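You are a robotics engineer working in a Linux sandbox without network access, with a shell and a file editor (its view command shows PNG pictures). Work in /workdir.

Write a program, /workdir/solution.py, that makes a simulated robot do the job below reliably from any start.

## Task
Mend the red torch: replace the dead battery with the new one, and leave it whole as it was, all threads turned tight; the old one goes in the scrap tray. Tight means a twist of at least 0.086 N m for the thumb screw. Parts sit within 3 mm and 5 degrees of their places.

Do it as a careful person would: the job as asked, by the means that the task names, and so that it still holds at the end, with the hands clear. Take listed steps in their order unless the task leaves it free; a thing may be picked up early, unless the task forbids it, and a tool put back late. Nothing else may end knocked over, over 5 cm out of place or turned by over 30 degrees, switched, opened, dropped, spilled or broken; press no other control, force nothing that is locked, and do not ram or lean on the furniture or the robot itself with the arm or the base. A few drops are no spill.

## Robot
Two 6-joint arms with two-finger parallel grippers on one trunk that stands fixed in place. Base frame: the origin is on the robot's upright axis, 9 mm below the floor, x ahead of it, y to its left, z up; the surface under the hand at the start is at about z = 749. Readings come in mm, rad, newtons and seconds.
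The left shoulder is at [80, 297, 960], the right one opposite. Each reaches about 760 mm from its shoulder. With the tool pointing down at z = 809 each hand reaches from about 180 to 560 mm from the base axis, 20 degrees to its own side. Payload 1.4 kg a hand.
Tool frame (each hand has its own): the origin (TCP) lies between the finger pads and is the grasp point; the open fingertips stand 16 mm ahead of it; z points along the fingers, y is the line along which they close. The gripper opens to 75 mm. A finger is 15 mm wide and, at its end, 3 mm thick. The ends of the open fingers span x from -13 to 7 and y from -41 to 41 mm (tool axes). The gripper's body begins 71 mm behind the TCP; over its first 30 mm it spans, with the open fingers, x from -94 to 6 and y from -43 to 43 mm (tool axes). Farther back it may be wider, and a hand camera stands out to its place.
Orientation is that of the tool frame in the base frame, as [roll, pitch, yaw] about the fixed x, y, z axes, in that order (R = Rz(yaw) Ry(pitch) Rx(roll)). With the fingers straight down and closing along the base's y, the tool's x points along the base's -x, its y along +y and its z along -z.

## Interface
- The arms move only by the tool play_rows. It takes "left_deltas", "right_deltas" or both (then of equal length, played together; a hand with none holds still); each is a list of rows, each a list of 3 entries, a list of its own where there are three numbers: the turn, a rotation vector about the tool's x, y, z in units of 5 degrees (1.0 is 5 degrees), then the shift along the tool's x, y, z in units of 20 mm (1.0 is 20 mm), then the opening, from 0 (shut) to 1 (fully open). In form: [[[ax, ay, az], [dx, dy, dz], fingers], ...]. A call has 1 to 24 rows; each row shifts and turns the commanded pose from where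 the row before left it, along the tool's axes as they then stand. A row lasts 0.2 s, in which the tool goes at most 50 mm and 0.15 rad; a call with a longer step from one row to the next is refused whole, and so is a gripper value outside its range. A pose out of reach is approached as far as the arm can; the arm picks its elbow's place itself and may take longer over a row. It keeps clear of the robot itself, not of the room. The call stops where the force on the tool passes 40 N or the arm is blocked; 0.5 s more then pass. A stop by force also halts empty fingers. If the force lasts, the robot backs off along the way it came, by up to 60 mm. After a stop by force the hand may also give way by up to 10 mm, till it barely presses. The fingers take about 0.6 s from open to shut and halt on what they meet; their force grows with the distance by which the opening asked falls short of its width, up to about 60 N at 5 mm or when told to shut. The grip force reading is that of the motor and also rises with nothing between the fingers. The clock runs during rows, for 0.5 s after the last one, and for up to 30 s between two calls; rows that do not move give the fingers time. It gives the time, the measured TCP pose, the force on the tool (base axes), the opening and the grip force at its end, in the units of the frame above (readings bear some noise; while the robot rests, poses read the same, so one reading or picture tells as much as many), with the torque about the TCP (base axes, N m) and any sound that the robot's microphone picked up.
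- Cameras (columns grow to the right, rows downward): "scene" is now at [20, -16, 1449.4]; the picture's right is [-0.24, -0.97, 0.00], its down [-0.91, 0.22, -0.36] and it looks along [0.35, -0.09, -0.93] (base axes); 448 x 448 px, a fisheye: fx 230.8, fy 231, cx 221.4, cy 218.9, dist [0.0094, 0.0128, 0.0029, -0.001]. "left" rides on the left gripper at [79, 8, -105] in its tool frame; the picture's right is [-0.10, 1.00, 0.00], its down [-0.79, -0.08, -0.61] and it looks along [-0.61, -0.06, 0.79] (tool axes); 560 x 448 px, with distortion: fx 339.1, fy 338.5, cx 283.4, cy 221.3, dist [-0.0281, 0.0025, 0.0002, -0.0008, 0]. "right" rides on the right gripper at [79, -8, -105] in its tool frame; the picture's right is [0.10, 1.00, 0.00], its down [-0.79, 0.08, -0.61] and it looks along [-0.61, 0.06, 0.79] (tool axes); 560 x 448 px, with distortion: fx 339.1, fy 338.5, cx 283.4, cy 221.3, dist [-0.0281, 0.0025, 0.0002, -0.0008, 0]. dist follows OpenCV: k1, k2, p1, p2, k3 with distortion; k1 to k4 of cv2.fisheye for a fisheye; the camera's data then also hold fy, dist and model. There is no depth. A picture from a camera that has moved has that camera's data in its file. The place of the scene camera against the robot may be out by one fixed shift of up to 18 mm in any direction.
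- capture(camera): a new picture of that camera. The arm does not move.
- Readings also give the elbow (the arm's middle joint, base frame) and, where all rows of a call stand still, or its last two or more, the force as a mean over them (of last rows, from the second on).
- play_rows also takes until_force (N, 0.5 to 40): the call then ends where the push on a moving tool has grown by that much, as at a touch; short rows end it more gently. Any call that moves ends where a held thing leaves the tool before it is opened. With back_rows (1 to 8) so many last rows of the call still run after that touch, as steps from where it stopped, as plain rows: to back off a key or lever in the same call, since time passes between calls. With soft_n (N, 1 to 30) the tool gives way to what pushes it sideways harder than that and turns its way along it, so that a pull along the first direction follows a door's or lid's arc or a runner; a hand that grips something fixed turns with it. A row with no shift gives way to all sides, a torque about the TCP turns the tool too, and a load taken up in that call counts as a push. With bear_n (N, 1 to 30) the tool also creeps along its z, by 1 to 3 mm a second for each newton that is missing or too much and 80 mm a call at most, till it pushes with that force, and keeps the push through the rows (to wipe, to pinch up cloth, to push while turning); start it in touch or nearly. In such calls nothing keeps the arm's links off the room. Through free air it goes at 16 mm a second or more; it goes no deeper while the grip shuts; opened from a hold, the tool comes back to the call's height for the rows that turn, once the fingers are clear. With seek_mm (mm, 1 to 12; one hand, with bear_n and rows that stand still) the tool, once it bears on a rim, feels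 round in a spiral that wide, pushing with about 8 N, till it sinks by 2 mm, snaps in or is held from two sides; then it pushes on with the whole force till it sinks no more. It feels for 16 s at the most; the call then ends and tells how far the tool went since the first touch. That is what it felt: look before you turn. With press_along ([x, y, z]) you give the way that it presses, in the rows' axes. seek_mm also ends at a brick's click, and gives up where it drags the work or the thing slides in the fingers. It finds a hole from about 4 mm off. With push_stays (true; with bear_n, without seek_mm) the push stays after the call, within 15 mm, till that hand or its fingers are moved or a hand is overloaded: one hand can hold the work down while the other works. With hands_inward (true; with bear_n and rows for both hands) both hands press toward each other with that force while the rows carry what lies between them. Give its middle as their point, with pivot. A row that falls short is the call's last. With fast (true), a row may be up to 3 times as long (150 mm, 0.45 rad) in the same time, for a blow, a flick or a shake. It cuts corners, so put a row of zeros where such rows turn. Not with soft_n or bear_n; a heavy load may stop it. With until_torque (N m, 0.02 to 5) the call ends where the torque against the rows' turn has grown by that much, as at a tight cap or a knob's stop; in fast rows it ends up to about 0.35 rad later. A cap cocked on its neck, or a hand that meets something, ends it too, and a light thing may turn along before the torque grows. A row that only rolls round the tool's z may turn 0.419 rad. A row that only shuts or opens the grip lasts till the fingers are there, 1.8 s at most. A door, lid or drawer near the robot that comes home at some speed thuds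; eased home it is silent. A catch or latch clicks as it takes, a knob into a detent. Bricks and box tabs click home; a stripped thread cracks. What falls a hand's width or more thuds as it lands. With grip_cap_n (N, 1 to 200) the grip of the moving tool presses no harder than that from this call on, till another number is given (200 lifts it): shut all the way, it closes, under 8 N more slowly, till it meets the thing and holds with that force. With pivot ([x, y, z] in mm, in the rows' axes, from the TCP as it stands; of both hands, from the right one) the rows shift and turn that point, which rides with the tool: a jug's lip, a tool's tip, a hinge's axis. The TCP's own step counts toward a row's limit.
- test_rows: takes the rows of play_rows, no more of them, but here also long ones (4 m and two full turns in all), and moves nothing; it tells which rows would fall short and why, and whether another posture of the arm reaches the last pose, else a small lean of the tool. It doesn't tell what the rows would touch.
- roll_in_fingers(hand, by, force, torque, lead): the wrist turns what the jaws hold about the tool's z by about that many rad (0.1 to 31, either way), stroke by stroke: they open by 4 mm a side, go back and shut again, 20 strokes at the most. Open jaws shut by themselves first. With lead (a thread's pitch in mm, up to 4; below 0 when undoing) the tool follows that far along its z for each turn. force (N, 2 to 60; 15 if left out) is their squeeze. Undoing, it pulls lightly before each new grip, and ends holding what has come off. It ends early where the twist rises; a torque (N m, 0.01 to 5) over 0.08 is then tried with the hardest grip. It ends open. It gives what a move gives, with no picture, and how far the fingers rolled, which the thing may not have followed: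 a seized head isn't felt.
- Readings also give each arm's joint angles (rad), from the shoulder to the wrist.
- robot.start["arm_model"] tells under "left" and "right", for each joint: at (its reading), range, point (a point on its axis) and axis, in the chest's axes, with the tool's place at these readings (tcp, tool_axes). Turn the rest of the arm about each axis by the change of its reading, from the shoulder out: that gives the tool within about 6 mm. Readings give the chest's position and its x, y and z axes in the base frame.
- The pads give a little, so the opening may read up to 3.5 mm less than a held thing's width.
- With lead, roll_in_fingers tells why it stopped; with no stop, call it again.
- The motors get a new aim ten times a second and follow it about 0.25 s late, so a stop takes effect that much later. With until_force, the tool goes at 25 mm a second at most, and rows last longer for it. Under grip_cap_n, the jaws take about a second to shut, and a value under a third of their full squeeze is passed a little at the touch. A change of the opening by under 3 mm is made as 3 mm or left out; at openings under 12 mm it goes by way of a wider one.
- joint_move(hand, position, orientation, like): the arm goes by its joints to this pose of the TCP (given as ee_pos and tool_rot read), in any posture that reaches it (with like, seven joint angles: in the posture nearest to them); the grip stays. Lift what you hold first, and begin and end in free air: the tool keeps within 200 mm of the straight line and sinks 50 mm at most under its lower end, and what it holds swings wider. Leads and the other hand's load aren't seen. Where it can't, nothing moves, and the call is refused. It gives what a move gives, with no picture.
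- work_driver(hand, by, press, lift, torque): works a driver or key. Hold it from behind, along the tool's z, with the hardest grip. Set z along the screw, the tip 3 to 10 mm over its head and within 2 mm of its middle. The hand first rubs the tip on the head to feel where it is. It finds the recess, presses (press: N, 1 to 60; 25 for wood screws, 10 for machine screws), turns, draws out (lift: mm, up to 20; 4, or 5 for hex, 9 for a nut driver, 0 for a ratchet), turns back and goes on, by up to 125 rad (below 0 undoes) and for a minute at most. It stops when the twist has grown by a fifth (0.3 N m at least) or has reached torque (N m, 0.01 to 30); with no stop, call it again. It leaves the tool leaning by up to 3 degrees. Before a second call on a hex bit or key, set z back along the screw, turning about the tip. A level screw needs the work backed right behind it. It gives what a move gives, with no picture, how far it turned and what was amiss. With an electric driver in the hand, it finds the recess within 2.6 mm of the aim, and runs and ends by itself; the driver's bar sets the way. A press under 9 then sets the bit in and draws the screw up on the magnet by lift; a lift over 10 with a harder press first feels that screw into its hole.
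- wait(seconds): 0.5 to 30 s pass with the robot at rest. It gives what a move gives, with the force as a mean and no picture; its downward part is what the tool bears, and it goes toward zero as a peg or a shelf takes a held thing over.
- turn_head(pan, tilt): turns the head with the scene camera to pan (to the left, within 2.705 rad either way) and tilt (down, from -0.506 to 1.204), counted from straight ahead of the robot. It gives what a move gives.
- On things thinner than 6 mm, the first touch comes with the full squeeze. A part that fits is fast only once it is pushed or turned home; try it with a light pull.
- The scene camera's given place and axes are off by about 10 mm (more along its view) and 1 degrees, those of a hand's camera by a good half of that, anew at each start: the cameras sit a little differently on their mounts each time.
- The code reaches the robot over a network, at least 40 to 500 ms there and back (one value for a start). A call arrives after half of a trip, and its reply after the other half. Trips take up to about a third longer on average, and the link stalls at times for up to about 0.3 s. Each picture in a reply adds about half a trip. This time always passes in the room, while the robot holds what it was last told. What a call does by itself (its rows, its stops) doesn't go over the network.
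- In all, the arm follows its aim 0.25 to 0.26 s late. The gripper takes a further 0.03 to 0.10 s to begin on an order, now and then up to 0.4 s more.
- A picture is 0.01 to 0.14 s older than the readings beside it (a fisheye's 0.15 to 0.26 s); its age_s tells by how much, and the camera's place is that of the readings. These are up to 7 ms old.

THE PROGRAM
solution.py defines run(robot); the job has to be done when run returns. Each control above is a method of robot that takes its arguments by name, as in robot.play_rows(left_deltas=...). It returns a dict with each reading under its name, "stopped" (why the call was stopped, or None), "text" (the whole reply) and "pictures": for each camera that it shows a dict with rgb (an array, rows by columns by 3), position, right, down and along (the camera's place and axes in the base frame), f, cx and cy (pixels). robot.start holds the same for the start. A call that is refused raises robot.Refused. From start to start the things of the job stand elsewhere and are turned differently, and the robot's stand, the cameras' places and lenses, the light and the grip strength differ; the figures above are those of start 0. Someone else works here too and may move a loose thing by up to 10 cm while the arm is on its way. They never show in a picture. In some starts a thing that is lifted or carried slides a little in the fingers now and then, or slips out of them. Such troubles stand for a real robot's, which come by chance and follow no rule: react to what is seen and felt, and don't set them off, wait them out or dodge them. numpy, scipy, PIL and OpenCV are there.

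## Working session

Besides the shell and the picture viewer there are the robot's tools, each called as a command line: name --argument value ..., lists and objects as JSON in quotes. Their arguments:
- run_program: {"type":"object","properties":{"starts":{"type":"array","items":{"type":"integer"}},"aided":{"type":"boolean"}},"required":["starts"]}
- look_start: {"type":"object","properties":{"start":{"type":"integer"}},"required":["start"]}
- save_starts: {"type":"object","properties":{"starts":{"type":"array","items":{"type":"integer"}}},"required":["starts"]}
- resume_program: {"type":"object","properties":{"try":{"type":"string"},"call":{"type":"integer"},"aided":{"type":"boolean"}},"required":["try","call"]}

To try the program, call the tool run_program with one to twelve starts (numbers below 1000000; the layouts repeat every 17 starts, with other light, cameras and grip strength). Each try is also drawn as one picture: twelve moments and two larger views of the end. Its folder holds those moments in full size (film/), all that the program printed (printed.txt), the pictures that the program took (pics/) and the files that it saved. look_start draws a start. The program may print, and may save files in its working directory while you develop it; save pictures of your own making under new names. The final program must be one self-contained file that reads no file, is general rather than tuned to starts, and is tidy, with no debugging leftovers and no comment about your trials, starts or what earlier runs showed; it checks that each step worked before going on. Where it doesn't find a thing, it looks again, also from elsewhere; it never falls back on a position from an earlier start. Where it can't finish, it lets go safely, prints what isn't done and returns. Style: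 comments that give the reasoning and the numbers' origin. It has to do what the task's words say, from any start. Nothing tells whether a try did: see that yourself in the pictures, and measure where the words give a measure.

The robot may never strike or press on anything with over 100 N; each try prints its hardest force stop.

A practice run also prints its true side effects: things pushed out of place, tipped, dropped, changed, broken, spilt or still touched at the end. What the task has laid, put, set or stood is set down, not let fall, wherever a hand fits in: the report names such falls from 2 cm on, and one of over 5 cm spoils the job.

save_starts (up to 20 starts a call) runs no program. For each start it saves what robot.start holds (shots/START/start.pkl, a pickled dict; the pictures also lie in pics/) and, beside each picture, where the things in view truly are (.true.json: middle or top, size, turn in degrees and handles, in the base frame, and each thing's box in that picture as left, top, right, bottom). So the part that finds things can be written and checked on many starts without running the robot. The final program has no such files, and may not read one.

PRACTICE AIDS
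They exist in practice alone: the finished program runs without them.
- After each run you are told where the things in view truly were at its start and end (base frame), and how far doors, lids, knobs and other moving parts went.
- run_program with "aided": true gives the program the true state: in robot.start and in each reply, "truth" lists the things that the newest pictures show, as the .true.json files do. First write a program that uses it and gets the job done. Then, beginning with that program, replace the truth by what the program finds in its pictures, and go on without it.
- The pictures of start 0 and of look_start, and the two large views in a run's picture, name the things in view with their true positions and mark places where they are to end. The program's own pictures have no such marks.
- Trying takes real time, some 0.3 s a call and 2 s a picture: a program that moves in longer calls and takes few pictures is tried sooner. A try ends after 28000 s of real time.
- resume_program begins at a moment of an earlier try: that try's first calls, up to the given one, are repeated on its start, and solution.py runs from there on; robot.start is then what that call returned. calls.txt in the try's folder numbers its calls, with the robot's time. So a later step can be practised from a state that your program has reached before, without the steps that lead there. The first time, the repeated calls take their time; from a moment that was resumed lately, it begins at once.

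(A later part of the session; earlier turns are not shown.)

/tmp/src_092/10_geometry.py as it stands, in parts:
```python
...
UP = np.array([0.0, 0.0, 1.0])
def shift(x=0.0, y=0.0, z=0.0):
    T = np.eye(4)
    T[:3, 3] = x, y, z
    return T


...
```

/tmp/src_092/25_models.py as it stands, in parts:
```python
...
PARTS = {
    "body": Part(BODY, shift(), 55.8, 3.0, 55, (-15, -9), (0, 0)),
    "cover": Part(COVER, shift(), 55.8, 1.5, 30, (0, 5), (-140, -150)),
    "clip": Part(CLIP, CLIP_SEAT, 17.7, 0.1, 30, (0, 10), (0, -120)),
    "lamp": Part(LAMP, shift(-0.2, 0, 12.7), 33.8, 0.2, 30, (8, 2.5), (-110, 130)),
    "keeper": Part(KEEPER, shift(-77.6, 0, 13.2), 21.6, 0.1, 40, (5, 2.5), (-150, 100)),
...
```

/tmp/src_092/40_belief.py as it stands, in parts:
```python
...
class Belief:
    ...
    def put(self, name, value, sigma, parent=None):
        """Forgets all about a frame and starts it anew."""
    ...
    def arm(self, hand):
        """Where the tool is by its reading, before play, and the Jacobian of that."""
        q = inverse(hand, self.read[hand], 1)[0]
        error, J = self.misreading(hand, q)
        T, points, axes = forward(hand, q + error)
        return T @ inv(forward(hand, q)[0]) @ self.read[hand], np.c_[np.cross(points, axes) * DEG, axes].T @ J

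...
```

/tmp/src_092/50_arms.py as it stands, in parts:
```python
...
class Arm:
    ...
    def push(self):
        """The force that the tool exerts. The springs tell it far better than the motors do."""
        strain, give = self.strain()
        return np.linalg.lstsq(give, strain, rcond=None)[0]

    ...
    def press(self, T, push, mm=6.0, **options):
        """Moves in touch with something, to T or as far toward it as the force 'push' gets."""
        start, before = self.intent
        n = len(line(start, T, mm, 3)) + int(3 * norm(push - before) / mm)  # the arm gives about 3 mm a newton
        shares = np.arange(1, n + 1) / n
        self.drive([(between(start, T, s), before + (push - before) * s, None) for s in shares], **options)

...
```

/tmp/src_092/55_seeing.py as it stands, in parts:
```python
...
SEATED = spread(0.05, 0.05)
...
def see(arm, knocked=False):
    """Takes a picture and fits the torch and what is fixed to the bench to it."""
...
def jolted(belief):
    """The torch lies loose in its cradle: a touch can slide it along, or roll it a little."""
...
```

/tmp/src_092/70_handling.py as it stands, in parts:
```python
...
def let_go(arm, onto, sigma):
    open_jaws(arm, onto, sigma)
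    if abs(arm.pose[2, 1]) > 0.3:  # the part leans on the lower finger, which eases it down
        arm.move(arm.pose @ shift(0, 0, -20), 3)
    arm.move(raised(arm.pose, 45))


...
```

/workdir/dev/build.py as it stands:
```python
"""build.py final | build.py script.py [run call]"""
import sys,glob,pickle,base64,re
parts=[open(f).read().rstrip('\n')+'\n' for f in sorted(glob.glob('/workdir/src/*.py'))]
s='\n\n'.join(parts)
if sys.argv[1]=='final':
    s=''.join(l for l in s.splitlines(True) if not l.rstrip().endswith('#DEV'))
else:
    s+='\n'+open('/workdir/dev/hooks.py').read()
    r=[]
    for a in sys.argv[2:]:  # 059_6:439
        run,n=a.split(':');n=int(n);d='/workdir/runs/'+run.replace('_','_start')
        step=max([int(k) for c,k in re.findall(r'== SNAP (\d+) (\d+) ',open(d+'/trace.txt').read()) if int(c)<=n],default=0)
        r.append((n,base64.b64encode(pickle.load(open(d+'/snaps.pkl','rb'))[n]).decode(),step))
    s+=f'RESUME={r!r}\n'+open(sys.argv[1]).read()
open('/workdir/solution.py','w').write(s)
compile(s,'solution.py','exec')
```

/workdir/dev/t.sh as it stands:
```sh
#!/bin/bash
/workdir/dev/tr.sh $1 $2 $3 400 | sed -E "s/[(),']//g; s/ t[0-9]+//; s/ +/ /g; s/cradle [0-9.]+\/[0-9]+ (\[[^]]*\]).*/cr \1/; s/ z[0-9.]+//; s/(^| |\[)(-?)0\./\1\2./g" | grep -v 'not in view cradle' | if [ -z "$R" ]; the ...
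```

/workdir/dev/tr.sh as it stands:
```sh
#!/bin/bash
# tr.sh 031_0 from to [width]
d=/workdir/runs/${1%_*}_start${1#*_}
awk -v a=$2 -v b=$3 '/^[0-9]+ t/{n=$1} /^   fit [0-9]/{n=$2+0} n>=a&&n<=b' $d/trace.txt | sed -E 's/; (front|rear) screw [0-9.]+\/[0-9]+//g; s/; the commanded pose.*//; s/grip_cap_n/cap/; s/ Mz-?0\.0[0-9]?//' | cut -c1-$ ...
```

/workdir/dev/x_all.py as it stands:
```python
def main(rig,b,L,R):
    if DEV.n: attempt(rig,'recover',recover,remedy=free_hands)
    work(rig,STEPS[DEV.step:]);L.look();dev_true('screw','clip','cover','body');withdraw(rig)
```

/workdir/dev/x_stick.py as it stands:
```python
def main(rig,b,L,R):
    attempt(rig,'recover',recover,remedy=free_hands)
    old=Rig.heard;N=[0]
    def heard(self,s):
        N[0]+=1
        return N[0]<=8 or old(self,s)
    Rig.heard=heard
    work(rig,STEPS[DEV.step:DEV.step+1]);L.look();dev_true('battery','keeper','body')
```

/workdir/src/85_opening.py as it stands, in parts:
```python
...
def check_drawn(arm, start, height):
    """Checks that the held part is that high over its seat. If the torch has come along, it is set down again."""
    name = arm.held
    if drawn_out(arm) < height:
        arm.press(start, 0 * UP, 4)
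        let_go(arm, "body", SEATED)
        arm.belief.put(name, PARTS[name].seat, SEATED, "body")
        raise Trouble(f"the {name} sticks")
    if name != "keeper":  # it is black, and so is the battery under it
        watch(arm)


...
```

```bash
cd /workdir && PYTHONPATH=. python3 - <<'E'
from dev.ed import *
sub('85','''        arm.press(start, 0 * UP, 4)
        let_go(arm, "body", SEATED)
        arm.belief.put(name, PARTS[name].seat, SEATED, "body")
''','''        # Its weight can swing the hand back by 1.5 mm a newton, which would land its tail on the cradle's stop.
        ahead = shift(2 * max(arm.push[2], 0))
        for T in (arm.intent[0], start):
            arm.press(ahead @ T, 0 * UP, 4)
        let_go(arm, "body", SEATED)
        arm.belief.put(name, PARTS[name].seat, SEATED, "body")
        see(arm, True)
        jolted(arm.belief)
''')
E
python3 dev/build.py dev/x_stick.py 090_653:206
```

```text
(no output)
```

resume_program --try "runs/090_start653" --call 206 --aided true

```text
start 653: the program ran to its end; ended at 364 s after 51 calls; force stops 0; side effects: none; picture: runs/093_start653/film.png
truly, at the start (base frame, mm): new battery middle [569.0, -100.0, 749.0], turned -81.0 degrees; case cover middle [427.0, 72.0, 793.0], turned -45.0 degrees; grip clip middle [436.0, 131.0, 777.0], turned -45.0 degrees; thumb screw middle [345.0, 134.0, 792.0], turned -45.0 degrees; thumb screw middle [445.0, 33.0, 792.0], turned -45.0 degrees; scrap tray top [465.0, -166.0, 738.0], turned -45.0 degrees; torch body middle [427.0, 72.0, 771.0], turned -45.0 degrees; scrap tray middle [465.0, -166.0, 746.0], turned -45.0 degrees; leaflet middle [616.0, 268.0, 867.0], turned -57.0 degrees
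truly, at the end (base frame, mm): new battery middle [569.0, -100.0, 749.0], turned -81.0 degrees; side lamp middle [283.0, 213.0, 738.0], turned -46.0 degrees; case cover middle [334.0, -18.0, 753.0], turned -46.0 degrees; battery keeper middle [427.0, 266.0, 739.0], turned -91.0 degrees; grip clip middle [344.0, 39.0, 745.0], turned -46.0 degrees; thumb screw middle [320.0, 295.0, 760.0], turned -106.0 degrees; thumb screw middle [354.0, 260.0, 760.0], turned -17.0 degrees; dead battery middle [399.0, 80.0, 772.0], turned -45.0 degrees; scrap tray top [465.0, -166.0, 738.0], turned -45.0 degrees; leaflet middle [616.0, 268.0, 867.0], turned -57.0 degrees; torch body middle [432.0, 68.0, 771.0], turned -46.0 degrees; scrap tray middle [465.0, -166.0, 746.0], turned -45.0 degrees; brown mailer tuck flap middle [134.0, 582.0, 735.0], turned to -0.0 degrees (shut 90.0, open 0.0); brown mailer lid middle [79.0, 527.0, 735.0], turned to -0.0 degrees (shut 90.0, open 0.0)
truly, parts that move: brown mailer back wall turns from 90 (shut) to 0 (open) degrees: -0 at the start, -0 to -0 on the way, -0 at the end; brown mailer lid turns from 90 (shut) to 0 (open) degrees: -0 at the start, -0 to -0 on the way, -0 at the end; brown mailer tuck flap turns from 90 (shut) to 0 (open) degrees: -0 at the start, -0 to -0 on the way, -0 at the end
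229 the keeper sticks
```

```bash
cd /workdir && dev/t.sh 093_653 219 260 150
```

```text
219 L5 tip[-71.2 .4 50.8] push[.0 -.0 -6.9] o27.0 g0 
220 L2 cap=60 tip[-71.1 .1 50.8] push[.1 -.2 -6.9] o21.0 g58 
221 L5 tip[-71.3 .5 52.3] push[.0 .0 .4] o21.0 g57 
222 L7 tip[-78.8 -2.6 68.6] push[.7 .4 4.8] o21.0 g57 
 fit 223l .68 cr [.5 -.7 .9 -.0 -.1 -.0]
 > out 7.69 -5.3 -.1 44.8 3.7 3.4 .7
224 L3 tip[-69.0 -2.2 69.0] push[.7 .3 4.5] o21.0 g57 
225 L7 tip[-65.3 -.5 52.5] push[.5 .1 .3] o21.0 g57 
226 L1 tip[-65.4 -.6 52.9] push[.1 -.0 -.2] o21.0 g57 
227 L2 tip[-65.0 -.5 52.8] push[.1 -.0 -.2] o35.0 g0 
228 L2 tip[-63.3 .5 97.5] push[-.0 -.0 .1] o35.0 g0 
 fit 229l .92 body .92/222 [-7.5 .8 .6 -.1 -.0 -.0]
 fit 229l .90 cr [-.4 -.2 .1 -.1 -.0 -.1]
Trying to take the batterys keeper off: the keeper sticks.
 > at check_drawn < draw < unseat_keeper < fetch < put_aside
== SNAP 229 trouble 26 s
230 L2 tip[-62.4 .2 97.7] push[-.1 -.0 -.1] o43.0 g0 
231 L3 tip[-61.9 -.3 147.5] push[.1 .0 .1] o43.0 g0 
232 Ljoint_move tip[-61.9 -.2 147.2] push[.0 .0 .2] o43.0 g0 
233 Rjoint_move tip[259.0 -389.6 223.8] push[-.1 -.1 .6] o75.0 g0 
 > slid 6.97
 > plan dead battery left 0 36 0 0 0 23 196 -126 0
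 > plan new battery right 0 0 0 0 10 20 -27 -0 0
 > plan keeper left 0 0 0 0 0 40 -140 150 -45
234 L4 tip[-64.9 -.5 96.7] push[.1 .0 -.2] o32.1 g0 
 fit 235l .90 cr [.1 -.6 -.1 -.1 -.1 -.1]
236 L2 tip[-65.7 -.1 67.9] push[-.2 .2 .3] o32.1 g0 
 fit 237l .90 cr [.2 .4 -.1 .0 -.1 .0]
238 L2 tip[-67.3 1.4 55.6] push[-.0 -.1 .1] o32.1 g0 
239 L1 tip[-66.1 -.2 55.6] push[-.0 -.1 .1] o32.1 g0 
240 L2 tip[-65.8 -.0 55.6] push[-.2 .2 .0] o27.0 g0 
241 L5 tip[-65.9 1.6 51.0] push[-.1 -.1 -7.0] o27.0 g0 
242 L2 cap=60 tip[-65.9 1.2 50.9] push[-.2 -.0 -6.9] o21.0 g57 
243 L2 tip[-67.9 1.1 53.5] push[.3 -.2 -8.2] o21.0 g58 
244 L2 tip[-70.6 1.0 55.5] push[.8 -.2 -9.5] o21.0 g56 
245 L6 tip[-66.0 1.0 51.6] push[-.2 .0 -7.4] o21.0 g57 {heard: pop}
246 L7 tip[-65.9 .9 53.6] push[-.1 -.0 -.2] o21.0 g57 
247 L7 tip[-66.1 1.1 77.6] push[-.1 .0 .3] o21.0 g58 
 fit 248l .90 cr [-.0 -.4 .5 -.0 -.1 -.1]
 > out 25.87 6.4 .9 40.2 -.3 .0 .1
249 L11 tip[-137.6 146.3 17.6] push[-.0 -.0 .4] o21.0 g57 
 fit 250l .92 cr [-.7 .8 -1.6 .2 .2 .1]
 fit 250l .99 keeper .99/102 [.2 .0 -.8 .0 -.1 .0]
251 L1 tip[-137.2 145.8 6.8] push[.0 -.1 -.1] o21.0 g57 
252 L2 tip[-136.5 145.9 -1.1] push[.0 .5 -2.6] o21.0 g57 
253 L1 tip[-136.6 146.5 .5] push[.2 .4 -1.1] o21.0 g57 
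254 L2 tip[-135.7 147.7 -.1] push[-.1 .1 -.5] o35.0 g0 
255 L2 tip[-135.5 148.2 45.1] push[.1 .1 -.2] o35.0 g0 
 fit 256l .85 cr [-.3 .1 -.5 .1 .0 .0]
 fit 256l .99 keeper .99/119 [.0 1.4 -.8 .1 1.1 -.3]
== SNAP 256 6 batterys keeper off 55 s
 true new battery 222.0 -6.7 15.0 yaw -36 tilt 0 0 30
 true battery keeper -137.2 151.7 5.0 yaw -46 tilt 0 0 10
 true dead battery -25.5 .4 38.0 yaw 0 tilt 0 23 53
 true torch body 6.4 15.2 37.0 yaw -1 tilt 0 1 72
== SNAP 257 end 56 s
```

```bash
cd /workdir && python3 dev/build.py final && python3 dev/lint.py; cp solution.py old/solution_093.py; python3 dev/build.py dev/x_all.py
```

```text
unused top {'run'}
undefined set()
unused attr set()
2628 lines
```

run_program --starts '[656,657,658,659,660,661,662,663,664,665,666,667]' --aided true

```text
start 656: the program ran to its end; ended at 1195 s after 799 calls; force stops 0; side effects: none; picture: runs/094_start656/film.png
truly, at the start (base frame, mm): new battery middle [633.0, -301.0, 762.0], turned -145.0 degrees; case cover middle [451.0, -87.0, 807.0], turned -84.0 degrees; grip clip middle [495.0, -46.0, 790.0], turned -84.0 degrees; thumb screw middle [426.0, 13.0, 806.0], turned -84.0 degrees; scrap tray top [333.0, -297.0, 751.0], turned -84.0 degrees; scrap tray middle [333.0, -297.0, 760.0], turned -84.0 degrees; brown mailer right outer wall middle [311.0, 355.0, 749.0], turned to -0.0 degrees (shut 90.0, open 0.0); brown mailer middle [299.0, 469.0, 749.0], turned -84.0 degrees; brown mailer right wall top middle [314.0, 320.0, 749.0], turned to -0.0 degrees (shut 90.0, open 0.0); brown mailer right front ear middle [228.0, 359.0, 749.0], turned to -0.0 degrees (shut 90.0, open 0.0); brown mailer right back ear middle [391.0, 376.0, 749.0],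 turned to 0.0 degrees (shut 90.0, open 0.0); brown mailer front wall middle [217.0, 460.0, 749.0], turned to 0.0 degrees (shut 90.0, open 0.0); brown mailer right inner wall middle [318.0, 286.0, 749.0], turned to -0.0 degrees (shut 90.0, open 0.0); brown mailer back wall middle [382.0, 478.0, 749.0], turned to -0.0 degrees (shut 90.0, open 0.0); torch body middle [451.0, -87.0, 784.0], turned -84.0 degrees; brown mailer right lid wing middle [472.0, 392.0, 749.0], turned to 0.0 degrees (shut 90.0, open 0.0)
truly, at the end (base frame, mm): case cover middle [451.0, -87.0, 807.0], turned -84.0 degrees; grip clip middle [494.0, -46.0, 790.0], turned -84.0 degrees; thumb screw middle [425.0, 13.0, 806.0], turned -98.0 degrees; thumb screw middle [440.0, -128.0, 806.0], turned -173.0 degrees; dead battery middle [331.0, -300.0, 766.0], turned -84.0 degrees; scrap tray top [333.0, -297.0, 751.0], turned -84.0 degrees; brown mailer right outer wall middle [311.0, 355.0, 749.0], turned to -0.0 degrees (shut 90.0, open 0.0); brown mailer middle [299.0, 469.0, 749.0], turned -84.0 degrees; scrap tray middle [333.0, -297.0, 760.0], turned -84.0 degrees; brown mailer right front ear middle [228.0, 359.0, 749.0], turned to -0.0 degrees (shut 90.0, open 0.0); brown mailer right wall top middle [314.0, 320.0, 749.0], turned to -0.0 degrees (shut 90.0, open 0.0); brown mailer right back ear middle [391.0, 376.0, 749.0], turned to 0.0 degrees (shut 90.0, open 0.0); brown mailer front wall middle [217.0, 460.0, 749.0], turned to 0.0 degrees (shut 90.0, open 0.0); brown mailer back wall middle [382.0, 478.0, 749.0], turned to -0.0 degrees (shut 90.0, open 0.0); brown mailer right inner wall middle [318.0, 286.0, 749.0], turned to -0.0 degrees (shut 90.0, open 0.0); brown mailer right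 lid wing middle [472.0, 392.0, 749.0], turned to 0.0 degrees (shut 90.0, open 0.0)
truly, parts that move: brown mailer right outer wall turns from 90 (shut) to 0 (open) degrees: -0 at the start, -0 to -0 on the way, -0 at the end; brown mailer right wall top turns from 90 (shut) to 0 (open) degrees: -0 at the start, -0 to -0 on the way, -0 at the end; brown mailer right front ear turns from 90 (shut) to 0 (open) degrees: -0 at the start, -0 to -0 on the way, -0 at the end; brown mailer right back ear turns from 90 (shut) to 0 (open) degrees: 0 at the start, 0 to 0 on the way, 0 at the end; brown mailer front wall turns from 90 (shut) to 0 (open) degrees: 0 at the start, 0 to 0 on the way, 0 at the end; brown mailer right inner wall turns from 90 (shut) to 0 (open) degrees: -0 at the start, -0 to -0 on the way, -0 at the end; brown mailer back wall turns from 90 (shut) to 0 (open) degrees: -0 at the start, -0 to -0 on the way, -0 at the end; brown mailer right lid wing turns from 90 (shut) to 0 (open) degrees: 0 at the start, 0 to 0 on the way, 0 at the end

start 657: the program ran to its end; ended at 1163 s after 737 calls; force stops 0; side effects: none; picture: runs/094_start657/film.png
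truly, at the start (base frame, mm): new battery middle [648.0, 61.0, 760.0], turned 60.0 degrees; case cover middle [479.0, 145.0, 805.0], turned -50.0 degrees; grip clip middle [492.0, 203.0, 788.0], turned -50.0 degrees; thumb screw middle [403.0, 215.0, 804.0], turned -50.0 degrees; scrap tray top [496.0, -95.0, 749.0], turned -50.0 degrees; torch body middle [479.0, 145.0, 782.0], turned -50.0 degrees; brown mailer right inner wall middle [161.0, 383.0, 747.0], turned to -0.0 degrees (shut 90.0, open 0.0); scrap tray middle [496.0, -95.0, 758.0], turned -50.0 degrees; brown mailer right back ear middle [173.0, 498.0, 747.0], turned to 0.0 degrees (shut 90.0, open 0.0); brown mailer right lid wing middle [232.0, 556.0, 747.0], turned to 0.0 degrees (shut 90.0, open 0.0); leaflet middle [669.0, 395.0, 878.0], turned -45.0 degrees
truly, at the end (base frame, mm): case cover middle [478.0, 146.0, 805.0], turned -51.0 degrees; grip clip middle [492.0, 204.0, 788.0], turned -50.0 degrees; thumb screw middle [492.0, 105.0, 804.0], turned -178.0 degrees; dead battery middle [495.0, -97.0, 764.0], turned -51.0 degrees; scrap tray top [496.0, -95.0, 749.0], turned -50.0 degrees; brown mailer right inner wall middle [161.0, 383.0, 747.0], turned to -0.0 degrees (shut 90.0, open 0.0); brown mailer right back ear middle [173.0, 498.0, 747.0], turned to 0.0 degrees (shut 90.0, open 0.0); brown mailer right lid wing middle [232.0, 556.0, 747.0], turned to 0.0 degrees (shut 90.0, open 0.0); brown mailer lid middle [171.0, 630.0, 747.0], turned to -0.0 degrees (shut 90.0, open 0.0); brown mailer back wall middle [109.0, 578.0, 747.0], turned to -0.0 degrees (shut 90.0, open 0.0); brown mailer tuck flap middle [231.0, 679.0, 747.0], turned to -0.0 degrees (shut 90.0, open 0.0); scrap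 tray middle [496.0, -95.0, 758.0], turned -50.0 degrees; brown mailer middle [44.0, 525.0, 747.0], turned -50.0 degrees; leaflet middle [669.0, 395.0, 878.0], turned -45.0 degrees; brown mailer front wall middle [-19.0, 472.0, 747.0], turned to 0.0 degrees (shut 90.0, open 0.0); torch body middle [478.0, 146.0, 782.0], turned -50.0 degrees
truly, parts that move: brown mailer right inner wall turns from 90 (shut) to 0 (open) degrees: -0 at the start, -0 to -0 on the way, -0 at the end; brown mailer right back ear turns from 90 (shut) to 0 (open) degrees: 0 at the start, 0 to 0 on the way, 0 at the end; brown mailer right lid wing turns from 90 (shut) to 0 (open) degrees: 0 at the start, 0 to 0 on the way, 0 at the end; brown mailer lid turns from 90 (shut) to 0 (open) degrees: -0 at the start, -0 to -0 on the way, -0 at the end; brown mailer back wall turns from 90 (shut) to 0 (open) degrees: -0 at the start, -0 to -0 on the way, -0 at the end; brown mailer tuck flap turns from 90 (shut) to 0 (open) degrees: -0 at the start, -0 to -0 on the way, -0 at the end; brown mailer front wall turns from 90 (shut) to 0 (open) degrees: 0 at the start, 0 to 0 on the way, 0 at the end; brown mailer right wall top turns from 90 (shut) to 0 (open) degrees: -0 at the start, -0 to -0 on the way, -0 at the end
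275  stopped in row 6 (right hand): the held thing left the tool
322 m stopped in row 1 (left hand): the held thing left the tool

start 658: the program ran to its end; ended at 1078 s after 739 calls; force stops 0; side effects: none; picture: runs/094_start658/film.png
truly, at the start (base frame, mm): new battery middle [690.0, 24.0, 763.0], turned 102.0 degrees; case cover middle [492.0, 136.0, 808.0], turned -46.0 degrees; grip clip middle [501.0, 195.0, 792.0], turned -46.0 degrees; thumb screw middle [411.0, 199.0, 807.0], turned -46.0 degrees; scrap tray top [529.0, -102.0, 752.0], turned -46.0 degrees; brown mailer right inner wall middle [157.0, 347.0, 750.0], turned to -0.0 degrees (shut 90.0, open 0.0); torch body middle [492.0, 136.0, 785.0], turned -46.0 degrees; scrap tray middle [529.0, -102.0, 761.0], turned -46.0 degrees; brown mailer right lid wing middle [213.0, 525.0, 750.0], turned to 0.0 degrees (shut 90.0, open 0.0); brown mailer middle [29.0, 479.0, 750.0], turned -46.0 degrees; brown mailer back wall middle [88.0, 537.0, 750.0], turned to -0.0 degrees (shut 90.0, open 0.0)
truly, at the end (base frame, mm): case cover middle [491.0, 136.0, 808.0], turned -46.0 degrees; grip clip middle [501.0, 195.0, 792.0], turned -46.0 degrees; thumb screw middle [509.0, 97.0, 807.0], turned -38.0 degrees; dead battery middle [535.0, -112.0, 768.0], turned -45.0 degrees; scrap tray top [530.0, -103.0, 752.0], turned -45.0 degrees; brown mailer right lid wing middle [213.0, 525.0, 750.0], turned to 0.0 degrees (shut 90.0, open 0.0); brown mailer right inner wall middle [157.0, 347.0, 750.0], turned to -0.0 degrees (shut 90.0, open 0.0); brown mailer lid middle [147.0, 593.0, 750.0], turned to -0.0 degrees (shut 90.0, open 0.0); brown mailer back wall middle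 [88.0, 537.0, 750.0], turned to -0.0 degrees (shut 90.0, open 0.0); brown mailer tuck flap middle [202.0, 648.0, 750.0], turned to -0.0 degrees (shut 90.0, open 0.0); brown mailer middle [29.0, 479.0, 750.0], turned -46.0 degrees; leaflet middle [329.0, 791.0, 881.0], turned -46.0 degrees; brown mailer left lid wing middle [80.0, 662.0, 750.0], turned to 0.0 degrees (shut 90.0, open 0.0); torch body middle [492.0, 136.0, 785.0], turned -46.0 degrees; brown mailer left back ear middle [16.0, 609.0, 750.0], turned to 0.0 degrees (shut 90.0, open 0.0); scrap tray middle [530.0, -103.0, 761.0], turned -45.0 degrees
truly, parts that move: brown mailer right inner wall turns from 90 (shut) to 0 (open) degrees: -0 at the start, -0 to -0 on the way, -0 at the end; brown mailer right lid wing turns from 90 (shut) to 0 (open) degrees: 0 at the start, 0 to 0 on the way, 0 at the end; brown mailer back wall turns from 90 (shut) to 0 (open) degrees: -0 at the start, -0 to -0 on the way, -0 at the end; brown mailer lid turns from 90 (shut) to 0 (open) degrees: -0 at the start, -0 to -0 on the way, -0 at the end; brown mailer tuck flap turns from 90 (shut) to 0 (open) degrees: -0 at the start, -0 to -0 on the way, -0 at the end; brown mailer left lid wing turns from 90 (shut) to 0 (open) degrees: 0 at the start, 0 to 0 on the way, 0 at the end; brown mailer left back ear turns from 90 (shut) to 0 (open) degrees: 0 at the start, 0 to 0 on the way, 0 at the end; brown mailer right wall top turns from 90 (shut) to 0 (open) degrees: -0 at the start, -0 to -0 on the way, -0 at the end
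293 something is in the way under the dead battery

start 659: the program ran to its end; ended at 1014 s after 717 calls; force stops 0; side effects: none; picture: runs/094_start659/film.png
truly, at the start (base frame, mm): new battery middle [717.0, 6.0, 754.0], turned 4.0 degrees; case cover middle [478.0, 69.0, 799.0], turned -42.0 degrees; grip clip middle [483.0, 128.0, 783.0], turned -42.0 degrees; thumb screw middle [392.0, 126.0, 798.0], turned -42.0 degrees; scrap tray top [532.0, -166.0, 743.0], turned -42.0 degrees; torch body middle [478.0, 69.0, 776.0], turned -42.0 degrees; scrap tray middle [532.0, -166.0, 752.0], turned -42.0 degrees; brown mailer right lid wing middle [171.0, 437.0, 741.0], turned to 0.0 degrees (shut 90.0, open 0.0)
truly, at the end (base frame, mm): case cover middle [477.0, 69.0, 799.0], turned -41.0 degrees; grip clip middle [482.0, 128.0, 783.0], turned -41.0 degrees; thumb screw middle [391.0, 126.0, 798.0], turned -176.0 degrees; thumb screw middle [497.0, 31.0, 798.0], turned -126.0 degrees; dead battery middle [529.0, -168.0, 758.0], turned -41.0 degrees; scrap tray top [532.0, -166.0, 743.0], turned -42.0 degrees; brown mailer right lid wing middle [171.0, 437.0, 741.0], turned to 0.0 degrees (shut 90.0, open 0.0); brown mailer tuck flap middle [152.0, 558.0, 741.0], turned to -0.0 degrees (shut 90.0, open 0.0); brown mailer lid middle [100.0, 500.0, 741.0], turned to -0.0 degrees (shut 90.0, open 0.0); leaflet middle [267.0, 710.0, 872.0], turned -42.0 degrees; brown mailer left lid wing middle [29.0, 563.0, 741.0], turned to 0.0 degrees (shut 90.0, open 0.0); scrap tray middle [532.0, -166.0, 752.0], turned -42.0 degrees; brown mailer left back ear middle [-32.0, 506.0, 741.0], turned to 0.0 degrees (shut 90.0, open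 0.0)
truly, parts that move: brown mailer right lid wing turns from 90 (shut) to 0 (open) degrees: 0 at the start, 0 to 0 on the way, 0 at the end; brown mailer tuck flap turns from 90 (shut) to 0 (open) degrees: -0 at the start, -0 to -0 on the way, -0 at the end; brown mailer lid turns from 90 (shut) to 0 (open) degrees: -0 at the start, -0 to -0 on the way, -0 at the end; brown mailer left lid wing turns from 90 (shut) to 0 (open) degrees: 0 at the start, 0 to 0 on the way, 0 at the end; brown mailer left back ear turns from 90 (shut) to 0 (open) degrees: 0 at the start, 0 to 0 on the way, 0 at the end; brown mailer right inner wall turns from 90 (shut) to 0 (open) degrees: -0 at the start, -0 to -0 on the way, -0 at the end; brown mailer right wall top turns from 90 (shut) to 0 (open) degrees: -0 at the start, -0 to -0 on the way, -0 at the end; brown mailer right outer wall turns from 90 (shut) to 0 (open) degrees: -0 at the start, -0 to -0 on the way, -0 at the end

start 660: the program ran to its end; ended at 1019 s after 656 calls; force stops 0; side effects: none; picture: runs/094_start660/film.png
truly, at the start (base frame, mm): new battery middle [608.0, -30.0, 745.0], turned 146.0 degrees; case cover middle [401.0, 120.0, 790.0], turned -42.0 degrees; grip clip middle [407.0, 180.0, 773.0], turned -42.0 degrees; thumb screw middle [316.0, 178.0, 789.0], turned -42.0 degrees; thumb screw middle [421.0, 83.0, 789.0], turned -42.0 degrees; scrap tray top [453.0, -115.0, 734.0], turned -42.0 degrees; torch body middle [401.0, 120.0, 767.0], turned -42.0 degrees; scrap tray middle [453.0, -115.0, 743.0], turned -42.0 degrees; leaflet middle [631.0, 258.0, 863.0], turned -27.0 degrees
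truly, at the end (base frame, mm): case cover middle [400.0, 120.0, 790.0], turned -42.0 degrees; grip clip middle [406.0, 180.0, 773.0], turned -42.0 degrees; thumb screw middle [315.0, 178.0, 789.0], turned -149.0 degrees; thumb screw middle [421.0, 83.0, 789.0], turned -164.0 degrees; dead battery middle [453.0, -113.0, 749.0], turned -43.0 degrees; scrap tray top [453.0, -115.0, 734.0], turned -42.0 degrees; scrap tray middle [453.0, -115.0, 743.0], turned -42.0 degrees; leaflet middle [631.0, 258.0, 863.0], turned -27.0 degrees; torch body middle [401.0, 120.0, 767.0], turned -42.0 degrees; brown mailer tuck flap middle [80.0, 613.0, 732.0], turned to -0.0 degrees (shut 90.0, open 0.0); leaflet middle [197.0, 764.0, 863.0], turned -42.0 degrees; brown mailer lid middle [28.0, 555.0, 732.0], turned to -0.0 degrees (shut 90.0, open 0.0); brown mailer back wall middle [-27.0, 495.0, 732.0], turned to -0.0 degrees (shut 90.0, open 0.0)
truly, parts that move: brown mailer tuck flap turns from 90 (shut) to 0 (open) degrees: -0 at the start, -0 to -0 on the way, -0 at the end; brown mailer lid turns from 90 (shut) to 0 (open) degrees: -0 at the start, -0 to -0 on the way, -0 at the end; brown mailer back wall turns from 90 (shut) to 0 (open) degrees: -0 at the start, -0 to -0 on the way, -0 at the end; brown mailer right lid wing turns from 90 (shut) to 0 (open) degrees: 0 at the start, 0 to 0 on the way, 0 at the end; brown mailer right inner wall turns from 90 (shut) to 0 (open) degrees: -0 at the start, -0 to -0 on the way, -0 at the end; brown mailer front wall turns from 90 (shut) to 0 (open) degrees: 0 at the start, 0 to 0 on the way, 0 at the end; brown mailer left lid wing turns from 90 (shut) to 0 (open) degrees: 0 at the start, 0 to 0 on the way, 0 at the end;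 brown mailer left back ear turns from 90 (shut) to 0 (open) degrees: 0 at the start, 0 to 0 on the way, 0 at the end
277  stopped in row 9 (right hand): the held thing left the tool

start 661: the program ran to its end; ended at 1143 s after 849 calls; force stops 0; side effects: none; picture: runs/094_start661/film.png
truly, at the start (base frame, mm): new battery middle [661.0, -97.0, 759.0], turned -56.0 degrees; case cover middle [505.0, 65.0, 804.0], turned -39.0 degrees; grip clip middle [507.0, 124.0, 788.0], turned -39.0 degrees; thumb screw middle [417.0, 118.0, 803.0], turned -39.0 degrees; thumb screw middle [528.0, 28.0, 803.0], turned -39.0 degrees; scrap tray top [570.0, -167.0, 748.0], turned -39.0 degrees; brown mailer right inner wall middle [147.0, 235.0, 746.0], turned to -0.0 degrees (shut 90.0, open 0.0); torch body middle [505.0, 65.0, 781.0], turned -39.0 degrees; scrap tray middle [570.0, -167.0, 757.0], turned -39.0 degrees; brown mailer right lid wing middle [182.0, 418.0, 746.0], turned to 0.0 degrees (shut 90.0, open 0.0); leaflet middle [721.0, 173.0, 877.0], turned -29.0 degrees; brown mailer lid middle [108.0, 478.0, 746.0], turned to -0.0 degrees (shut 90.0, open 0.0)
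truly, at the end (base frame, mm): case cover middle [505.0, 65.0, 804.0], turned -39.0 degrees; grip clip middle [507.0, 124.0, 788.0], turned -39.0 degrees; thumb screw middle [527.0, 28.0, 803.0], turned 163.0 degrees; dead battery middle [566.0, -167.0, 763.0], turned -39.0 degrees; scrap tray top [570.0, -167.0, 748.0], turned -39.0 degrees; brown mailer right lid wing middle [182.0, 418.0, 746.0], turned to 0.0 degrees (shut 90.0, open 0.0); brown mailer tuck flap middle [157.0, 538.0, 746.0], turned to -0.0 degrees (shut 90.0, open 0.0); brown mailer lid middle [108.0, 478.0, 746.0], turned to -0.0 degrees (shut 90.0, open 0.0); leaflet middle [265.0, 696.0, 877.0], turned -39.0 degrees; brown mailer right inner wall middle [147.0, 235.0, 746.0], turned to -0.0 degrees (shut 90.0, open 0.0); brown mailer left lid wing middle [34.0, 538.0, 746.0], turned to 0.0 degrees (shut 90.0, open 0.0); scrap tray middle [570.0, -167.0, 757.0], turned -39.0 degrees
truly, parts that move: brown mailer right inner wall turns from 90 (shut) to 0 (open) degrees: -0 at the start, -0 to -0 on the way, -0 at the end; brown mailer right lid wing turns from 90 (shut) to 0 (open) degrees: 0 at the start, 0 to 0 on the way, 0 at the end; brown mailer lid turns from 90 (shut) to 0 (open) degrees: -0 at the start, -0 to -0 on the way, -0 at the end; brown mailer tuck flap turns from 90 (shut) to 0 (open) degrees: -0 at the start, -0 to -0 on the way, -0 at the end; brown mailer left lid wing turns from 90 (shut) to 0 (open) degrees: 0 at the start, 0 to 0 on the way, 0 at the end; brown mailer right wall top turns from 90 (shut) to 0 (open) degrees: -0 at the start, -0 to -0 on the way, -0 at the end; brown mailer right outer wall turns from 90 (shut) to 0 (open) degrees: -0 at the start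, -0 to -0 on the way, -0 at the end; brown mailer right front ear turns from 90 (shut) to 0 (open) degrees: -0 at the start, -0 to -0 on the way, -0 at the end
458 the keeper doesn't go in

start 662: the program ran to its end; ended at 1156 s after 671 calls; force stops 0; side effects: none; picture: runs/094_start662/film.png
truly, at the start (base frame, mm): new battery middle [642.0, 160.0, 748.0], turned 121.0 degrees; case cover middle [450.0, 148.0, 793.0], turned -38.0 degrees; grip clip middle [452.0, 208.0, 777.0], turned -38.0 degrees; thumb screw middle [361.0, 200.0, 792.0], turned -38.0 degrees; thumb screw middle [473.0, 112.0, 792.0], turned -38.0 degrees; scrap tray top [518.0, -83.0, 737.0], turned -38.0 degrees; torch body middle [450.0, 148.0, 770.0], turned -38.0 degrees; leaflet middle [612.0, 400.0, 866.0], turned -42.0 degrees; scrap tray middle [518.0, -83.0, 746.0], turned -38.0 degrees
truly, at the end (base frame, mm): case cover middle [450.0, 148.0, 793.0], turned -38.0 degrees; grip clip middle [451.0, 208.0, 777.0], turned -38.0 degrees; thumb screw middle [361.0, 200.0, 792.0], turned -168.0 degrees; thumb screw middle [472.0, 112.0, 792.0], turned -67.0 degrees; dead battery middle [519.0, -78.0, 753.0], turned -38.0 degrees; scrap tray top [518.0, -83.0, 737.0], turned -38.0 degrees; leaflet middle [612.0, 400.0, 866.0], turned -42.0 degrees; brown mailer tuck flap middle [95.0, 617.0, 735.0], turned to -0.0 degrees (shut 90.0, open 0.0); brown mailer lid middle [47.0, 556.0, 735.0], turned to -0.0 degrees (shut 90.0, open 0.0); torch body middle [450.0, 148.0, 770.0], turned -38.0 degrees; brown mailer back wall middle [-3.0, 492.0, 735.0], turned to -0.0 degrees (shut 90.0, open 0.0); leaflet middle [201.0, 776.0, 866.0], turned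 -38.0 degrees; brown mailer middle [-54.0, 427.0, 735.0], turned -38.0 degrees
truly, parts that move: brown mailer tuck flap turns from 90 (shut) to 0 (open) degrees: -0 at the start, -0 to -0 on the way, -0 at the end; brown mailer lid turns from 90 (shut) to 0 (open) degrees: -0 at the start, -0 to -0 on the way, -0 at the end; brown mailer back wall turns from 90 (shut) to 0 (open) degrees: -0 at the start, -0 to -0 on the way, -0 at the end; brown mailer right lid wing turns from 90 (shut) to 0 (open) degrees: 0 at the start, 0 to 0 on the way, 0 at the end; brown mailer right inner wall turns from 90 (shut) to 0 (open) degrees: -0 at the start, -0 to -0 on the way, -0 at the end; brown mailer right wall top turns from 90 (shut) to 0 (open) degrees: -0 at the start, -0 to -0 on the way, -0 at the end; brown mailer right outer wall turns from 90 (shut) to 0 (open) degrees: -0 at the start, -0 to -0 on the way, -0 at the end; brown mailer right back ear turns from 90 (shut) to 0 (open) degrees: 0 at the start, 0 to 0 on the way, 0 at the end

start 663: the program ran to its end; ended at 1209 s after 671 calls; force stops 0; side effects: none; picture: runs/094_start663/film.png
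truly, at the start (base frame, mm): new battery middle [593.0, -122.0, 751.0], turned -117.0 degrees; case cover middle [435.0, 94.0, 796.0], turned -51.0 degrees; grip clip middle [449.0, 152.0, 779.0], turned -51.0 degrees; thumb screw middle [360.0, 163.0, 795.0], turned -51.0 degrees; thumb screw middle [450.0, 54.0, 795.0], turned -51.0 degrees; scrap tray top [452.0, -146.0, 740.0], turned -51.0 degrees; scrap tray middle [452.0, -146.0, 749.0], turned -51.0 degrees; torch body middle [435.0, 94.0, 773.0], turned -51.0 degrees; brown mailer right lid wing middle [189.0, 505.0, 738.0], turned to 0.0 degrees (shut 90.0, open 0.0); leaflet middle [687.0, 265.0, 869.0], turned -57.0 degrees
truly, at the end (base frame, mm): case cover middle [435.0, 93.0, 796.0], turned -51.0 degrees; grip clip middle [449.0, 152.0, 779.0], turned -51.0 degrees; thumb screw middle [449.0, 54.0, 795.0], turned -39.0 degrees; dead battery middle [452.0, -149.0, 755.0], turned -51.0 degrees; scrap tray top [452.0, -146.0, 740.0], turned -51.0 degrees; brown mailer right lid wing middle [189.0, 505.0, 738.0], turned to 0.0 degrees (shut 90.0, open 0.0); scrap tray middle [452.0, -146.0, 749.0], turned -51.0 degrees; brown mailer lid middle [129.0, 578.0, 738.0], turned to -0.0 degrees (shut 90.0, open 0.0); brown mailer tuck flap middle [189.0, 628.0, 738.0], turned to -0.0 degrees (shut 90.0, open 0.0); brown mailer back wall middle [66.0, 527.0, 738.0], turned to -0.0 degrees (shut 90.0, open 0.0); leaflet middle [327.0, 760.0, 869.0], turned -51.0 degrees; brown mailer middle [2.0, 474.0, 738.0], turned -51.0 degrees; brown mailer left back ear middle [0.0, 605.0, 738.0], turned to 0.0 degrees (shut 90.0, open 0.0); torch body middle [435.0, 94.0, 773.0], turned -51.0 degrees; brown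 mailer front wall middle [-62.0, 422.0, 738.0], turned to 0.0 degrees (shut 90.0, open 0.0); leaflet middle [687.0, 265.0, 869.0], turned -57.0 degrees
truly, parts that move: brown mailer right lid wing turns from 90 (shut) to 0 (open) degrees: 0 at the start, 0 to 0 on the way, 0 at the end; brown mailer lid turns from 90 (shut) to 0 (open) degrees: -0 at the start, -0 to -0 on the way, -0 at the end; brown mailer tuck flap turns from 90 (shut) to 0 (open) degrees: -0 at the start, -0 to -0 on the way, -0 at the end; brown mailer back wall turns from 90 (shut) to 0 (open) degrees: -0 at the start, -0 to -0 on the way, -0 at the end; brown mailer left lid wing turns from 90 (shut) to 0 (open) degrees: 0 at the start, 0 to 0 on the way, 0 at the end; brown mailer right back ear turns from 90 (shut) to 0 (open) degrees: 0 at the start, 0 to 0 on the way, 0 at the end; brown mailer right inner wall turns from 90 (shut) to 0 (open) degrees: -0 at the start, -0 to -0 on the way, -0 at the end; brown mailer right wall top turns from 90 (shut) to 0 (open) degrees: -0 at the start, -0 to -0 on the way, -0 at the end

start 664: the program ran to its end; ended at 984 s after 642 calls; force stops 0; side effects: none; picture: runs/094_start664/film.png
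truly, at the start (base frame, mm): new battery middle [636.0, 26.0, 758.0], turned -160.0 degrees; case cover middle [467.0, 171.0, 802.0], turned -47.0 degrees; grip clip middle [477.0, 230.0, 786.0], turned -47.0 degrees; thumb screw middle [387.0, 235.0, 801.0], turned -47.0 degrees; thumb screw middle [484.0, 132.0, 801.0], turned -47.0 degrees; scrap tray top [500.0, -67.0, 747.0], turned -47.0 degrees; torch body middle [467.0, 171.0, 780.0], turned -47.0 degrees; scrap tray middle [500.0, -67.0, 755.0], turned -47.0 degrees
truly, at the end (base frame, mm): case cover middle [467.0, 171.0, 802.0], turned -47.0 degrees; grip clip middle [477.0, 230.0, 786.0], turned -47.0 degrees; thumb screw middle [386.0, 235.0, 801.0], turned -178.0 degrees; thumb screw middle [484.0, 132.0, 801.0], turned -43.0 degrees; dead battery middle [500.0, -67.0, 762.0], turned -47.0 degrees; scrap tray top [500.0, -67.0, 747.0], turned -47.0 degrees; brown mailer right lid wing middle [195.0, 565.0, 744.0], turned to 0.0 degrees (shut 90.0, open 0.0); leaflet middle [627.0, 430.0, 876.0], turned -44.0 degrees; scrap tray middle [500.0, -67.0, 755.0], turned -47.0 degrees; brown mailer lid middle [130.0, 635.0, 744.0], turned to -0.0 degrees (shut 90.0, open 0.0); brown mailer back wall middle [70.0, 579.0, 744.0], turned to -0.0 degrees (shut 90.0, open 0.0); torch body middle [467.0, 171.0, 780.0], turned -47.0 degrees; brown mailer tuck flap middle [186.0, 688.0, 744.0], turned to -0.0 degrees (shut 90.0, open 0.0); brown mailer middle [10.0, 522.0, 744.0], turned -47.0 degrees; brown mailer front wall middle [-51.0, 465.0, 744.0], turned to 0.0 degrees (shut 90.0, open 0.0); leaflet middle [315.0, 829.0, 876.0], turned -47.0 degrees
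truly, parts that move: brown mailer right lid wing turns from 90 (shut) to 0 (open) degrees: 0 at the start, 0 to 0 on the way, 0 at the end; brown mailer lid turns from 90 (shut) to 0 (open) degrees: -0 at the start, -0 to -0 on the way, -0 at the end; brown mailer back wall turns from 90 (shut) to 0 (open) degrees: -0 at the start, -0 to -0 on the way, -0 at the end; brown mailer tuck flap turns from 90 (shut) to 0 (open) degrees: -0 at the start, -0 to -0 on the way, -0 at the end; brown mailer front wall turns from 90 (shut) to 0 (open) degrees: 0 at the start, 0 to 0 on the way, 0 at the end; brown mailer right back ear turns from 90 (shut) to 0 (open) degrees: 0 at the start, 0 to 0 on the way, 0 at the end; brown mailer right inner wall turns from 90 (shut) to 0 (open) degrees: -0 at the start, -0 to -0 on the way, -0 at the end; brown mailer right wall top turns from 90 (shut) to 0 (open) degrees: -0 at the start, -0 to -0 on the way, -0 at the end

start 665: the program ran to its end; ended at 1315 s after 740 calls; force stops 0; side effects: none; picture: runs/094_start665/film.png
truly, at the start (base frame, mm): new battery middle [685.0, -13.0, 762.0], turned -2.0 degrees; case cover middle [500.0, 73.0, 806.0], turned -41.0 degrees; grip clip middle [504.0, 133.0, 790.0], turned -41.0 degrees; thumb screw middle [414.0, 130.0, 805.0], turned -41.0 degrees; thumb screw middle [520.0, 36.0, 805.0], turned -41.0 degrees; scrap tray top [555.0, -161.0, 751.0], turned -41.0 degrees; brown mailer right inner wall middle [149.0, 257.0, 748.0], turned to -0.0 degrees (shut 90.0, open 0.0); torch body middle [500.0, 73.0, 783.0], turned -41.0 degrees; scrap tray middle [555.0, -161.0, 759.0], turned -41.0 degrees; brown mailer right lid wing middle [191.0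, 439.0, 748.0], turned to 0.0 degrees (shut 90.0, open 0.0); leaflet middle [707.0, 242.0, 879.0], turned -51.0 degrees
truly, at the end (base frame, mm): case cover middle [501.0, 73.0, 806.0], turned -41.0 degrees; grip clip middle [505.0, 132.0, 790.0], turned -41.0 degrees; thumb screw middle [414.0, 130.0, 805.0], turned -175.0 degrees; thumb screw middle [520.0, 35.0, 805.0], turned -9.0 degrees; dead battery middle [555.0, -165.0, 766.0], turned -42.0 degrees; scrap tray top [555.0, -161.0, 751.0], turned -41.0 degrees; brown mailer right lid wing middle [191.0, 439.0, 748.0], turned to 0.0 degrees (shut 90.0, open 0.0); brown mailer tuck flap middle [171.0, 561.0, 748.0], turned to -0.0 degrees (shut 90.0, open 0.0); brown mailer lid middle [119.0, 502.0, 748.0], turned to -0.0 degrees (shut 90.0, open 0.0); brown mailer right inner wall middle [149.0, 257.0, 748.0], turned to -0.0 degrees (shut 90.0, open 0.0); leaflet middle [285.0, 714.0, 879.0], turned -41.0 degrees; brown mailer left lid wing middle [48.0, 565.0, 748.0], turned to 0.0 degrees (shut 90.0, open 0.0); brown mailer left back ear middle [-12.0, 508.0, 748.0], turned to 0.0 degrees (shut 90.0, open 0.0); scrap tray middle [555.0, -161.0, 759.0], turned -41.0 degrees
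truly, parts that move: brown mailer right inner wall turns from 90 (shut) to 0 (open) degrees: -0 at the start, -0 to -0 on the way, -0 at the end; brown mailer right lid wing turns from 90 (shut) to 0 (open) degrees: 0 at the start, 0 to 0 on the way, 0 at the end; brown mailer tuck flap turns from 90 (shut) to 0 (open) degrees: -0 at the start, -0 to -0 on the way, -0 at the end; brown mailer lid turns from 90 (shut) to 0 (open) degrees: -0 at the start, -0 to -0 on the way, -0 at the end; brown mailer left lid wing turns from 90 (shut) to 0 (open) degrees: 0 at the start, 0 to 0 on the way, 0 at the end; brown mailer left back ear turns from 90 (shut) to 0 (open) degrees: 0 at the start, 0 to 0 on the way, 0 at the end; brown mailer right wall top turns from 90 (shut) to 0 (open) degrees: -0 at the start, -0 to -0 on the way, -0 at the end; brown mailer right outer wall turns from 90 (shut) to 0 (open) degrees: -0 at the start, -0 to -0 on the way, -0 at the end
218  stopped in row 23 (left hand): the held thing left the tool

start 666: the program ran to its end; ended at 1126 s after 634 calls; force stops 0; side effects: none; picture: runs/094_start666/film.png
truly, at the start (base frame, mm): new battery middle [609.0, 179.0, 762.0], turned -48.0 degrees; case cover middle [464.0, 163.0, 807.0], turned -42.0 degrees; grip clip middle [469.0, 223.0, 791.0], turned -42.0 degrees; thumb screw middle [378.0, 220.0, 806.0], turned -42.0 degrees; thumb screw middle [484.0, 126.0, 806.0], turned -42.0 degrees; scrap tray top [517.0, -71.0, 751.0], turned -42.0 degrees; torch body middle [464.0, 163.0, 784.0], turned -42.0 degrees; scrap tray middle [517.0, -71.0, 760.0], turned -42.0 degrees; leaflet middle [713.0, 353.0, 880.0], turned -41.0 degrees
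truly, at the end (base frame, mm): case cover middle [463.0, 163.0, 807.0], turned -42.0 degrees; grip clip middle [468.0, 223.0, 791.0], turned -42.0 degrees; thumb screw middle [377.0, 220.0, 806.0], turned -139.0 degrees; thumb screw middle [483.0, 126.0, 806.0], turned -78.0 degrees; dead battery middle [517.0, -75.0, 766.0], turned -42.0 degrees; scrap tray top [517.0, -71.0, 751.0], turned -42.0 degrees; brown mailer right lid wing middle [158.0, 532.0, 749.0], turned to 0.0 degrees (shut 90.0, open 0.0); brown mailer lid middle [87.0, 596.0, 749.0], turned to -0.0 degrees (shut 90.0, open 0.0); brown mailer tuck flap middle [139.0, 653.0, 749.0], turned to -0.0 degrees (shut 90.0, open 0.0); brown mailer back wall middle [33.0, 535.0, 749.0], turned to -0.0 degrees (shut 90.0, open 0.0); torch body middle [463.0, 163.0, 784.0], turned -42.0 degrees; brown mailer middle [-23.0, 473.0, 749.0], turned -42.0 degrees; leaflet middle [255.0, 805.0, 880.0], turned -42.0 degrees; scrap tray middle [517.0, -71.0, 760.0], turned -42.0 degrees; leaflet middle [713.0, 353.0, 880.0], turned -41.0 degrees; brown mailer left lid wing middle [16.0, 659.0, 749.0], turned to 0.0 degrees (shut 90.0, open 0.0)
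truly, parts that move: brown mailer lid turns from 90 (shut) to 0 (open) degrees: -0 at the start, -0 to -0 on the way, -0 at the end; brown mailer tuck flap turns from 90 (shut) to 0 (open) degrees: -0 at the start, -0 to -0 on the way, -0 at the end; brown mailer back wall turns from 90 (shut) to 0 (open) degrees: -0 at the start, -0 to -0 on the way, -0 at the end; brown mailer left lid wing turns from 90 (shut) to 0 (open) degrees: 0 at the start, 0 to 0 on the way, 0 at the end; brown mailer right lid wing turns from 90 (shut) to 0 (open) degrees: 0 at the start, 0 to 0 on the way, 0 at the end; brown mailer right inner wall turns from 90 (shut) to 0 (open) degrees: -0 at the start, -0 to -0 on the way, -0 at the end; brown mailer right wall top turns from 90 (shut) to 0 (open) degrees: -0 at the start, -0 to -0 on the way, -0 at the end; brown mailer right outer wall turns from 90 (shut) to 0 (open) degrees: -0 at the start, -0 to -0 on the way, -0 at the end

start 667: the program ran to its end; ended at 979 s after 716 calls; force stops 0; side effects: none; picture: runs/094_start667/film.png
truly, at the start (base frame, mm): new battery middle [650.0, -77.0, 757.0], turned 52.0 degrees; case cover middle [490.0, 64.0, 802.0], turned -46.0 degrees; grip clip middle [500.0, 123.0, 785.0], turned -46.0 degrees; thumb screw middle [409.0, 127.0, 801.0], turned -46.0 degrees; thumb screw middle [507.0, 25.0, 801.0], turned -46.0 degrees; scrap tray top [525.0, -174.0, 746.0], turned -46.0 degrees; torch body middle [490.0, 64.0, 779.0], turned -46.0 degrees; scrap tray middle [525.0, -174.0, 755.0], turned -46.0 degrees; brown mailer right lid wing middle [213.0, 455.0, 744.0], turned to 0.0 degrees (shut 90.0, open 0.0)
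truly, at the end (base frame, mm): case cover middle [490.0, 64.0, 802.0], turned -46.0 degrees; grip clip middle [500.0, 122.0, 785.0], turned -46.0 degrees; thumb screw middle [507.0, 25.0, 801.0], turned -46.0 degrees; dead battery middle [525.0, -175.0, 761.0], turned -46.0 degrees; scrap tray top [525.0, -174.0, 746.0], turned -46.0 degrees; brown mailer right lid wing middle [213.0, 455.0, 744.0], turned to 0.0 degrees (shut 90.0, open 0.0); brown mailer tuck flap middle [203.0, 577.0, 744.0], turned to -0.0 degrees (shut 90.0, open 0.0); brown mailer lid middle [147.0, 524.0, 744.0], turned to -0.0 degrees (shut 90.0, open 0.0); brown mailer back wall middle [89.0, 467.0, 744.0], turned to -0.0 degrees (shut 90.0, open 0.0); leaflet middle [331.0, 720.0, 875.0], turned -46.0 degrees; brown mailer left back ear middle [17.0, 540.0, 744.0], turned to 0.0 degrees (shut 90.0, open 0.0); scrap tray middle [525.0, -174.0, 755.0], turned -46.0 degrees; brown mailer left outer wall middle [-51.0, 493.0, 744.0], turned to -0.0 degrees (shut 90.0, open 0.0)
truly, parts that move: brown mailer right lid wing turns from 90 (shut) to 0 (open) degrees: 0 at the start, 0 to 0 on the way, 0 at the end; brown mailer tuck flap turns from 90 (shut) to 0 (open) degrees: -0 at the start, -0 to -0 on the way, -0 at the end; brown mailer lid turns from 90 (shut) to 0 (open) degrees: -0 at the start, -0 to -0 on the way, -0 at the end; brown mailer back wall turns from 90 (shut) to 0 (open) degrees: -0 at the start, -0 to -0 on the way, -0 at the end; brown mailer left lid wing turns from 90 (shut) to 0 (open) degrees: 0 at the start, 0 to 0 on the way, 0 at the end; brown mailer left back ear turns from 90 (shut) to 0 (open) degrees: 0 at the start, 0 to 0 on the way, 0 at the end; brown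 mailer left outer wall turns from 90 (shut) to 0 (open) degrees: -0 at the start, -0 to -0 on the way, -0 at the end; brown mailer right inner wall turns from 90 (shut) to 0 (open) degrees: -0 at the start, -0 to -0 on the way, -0 at the end
```

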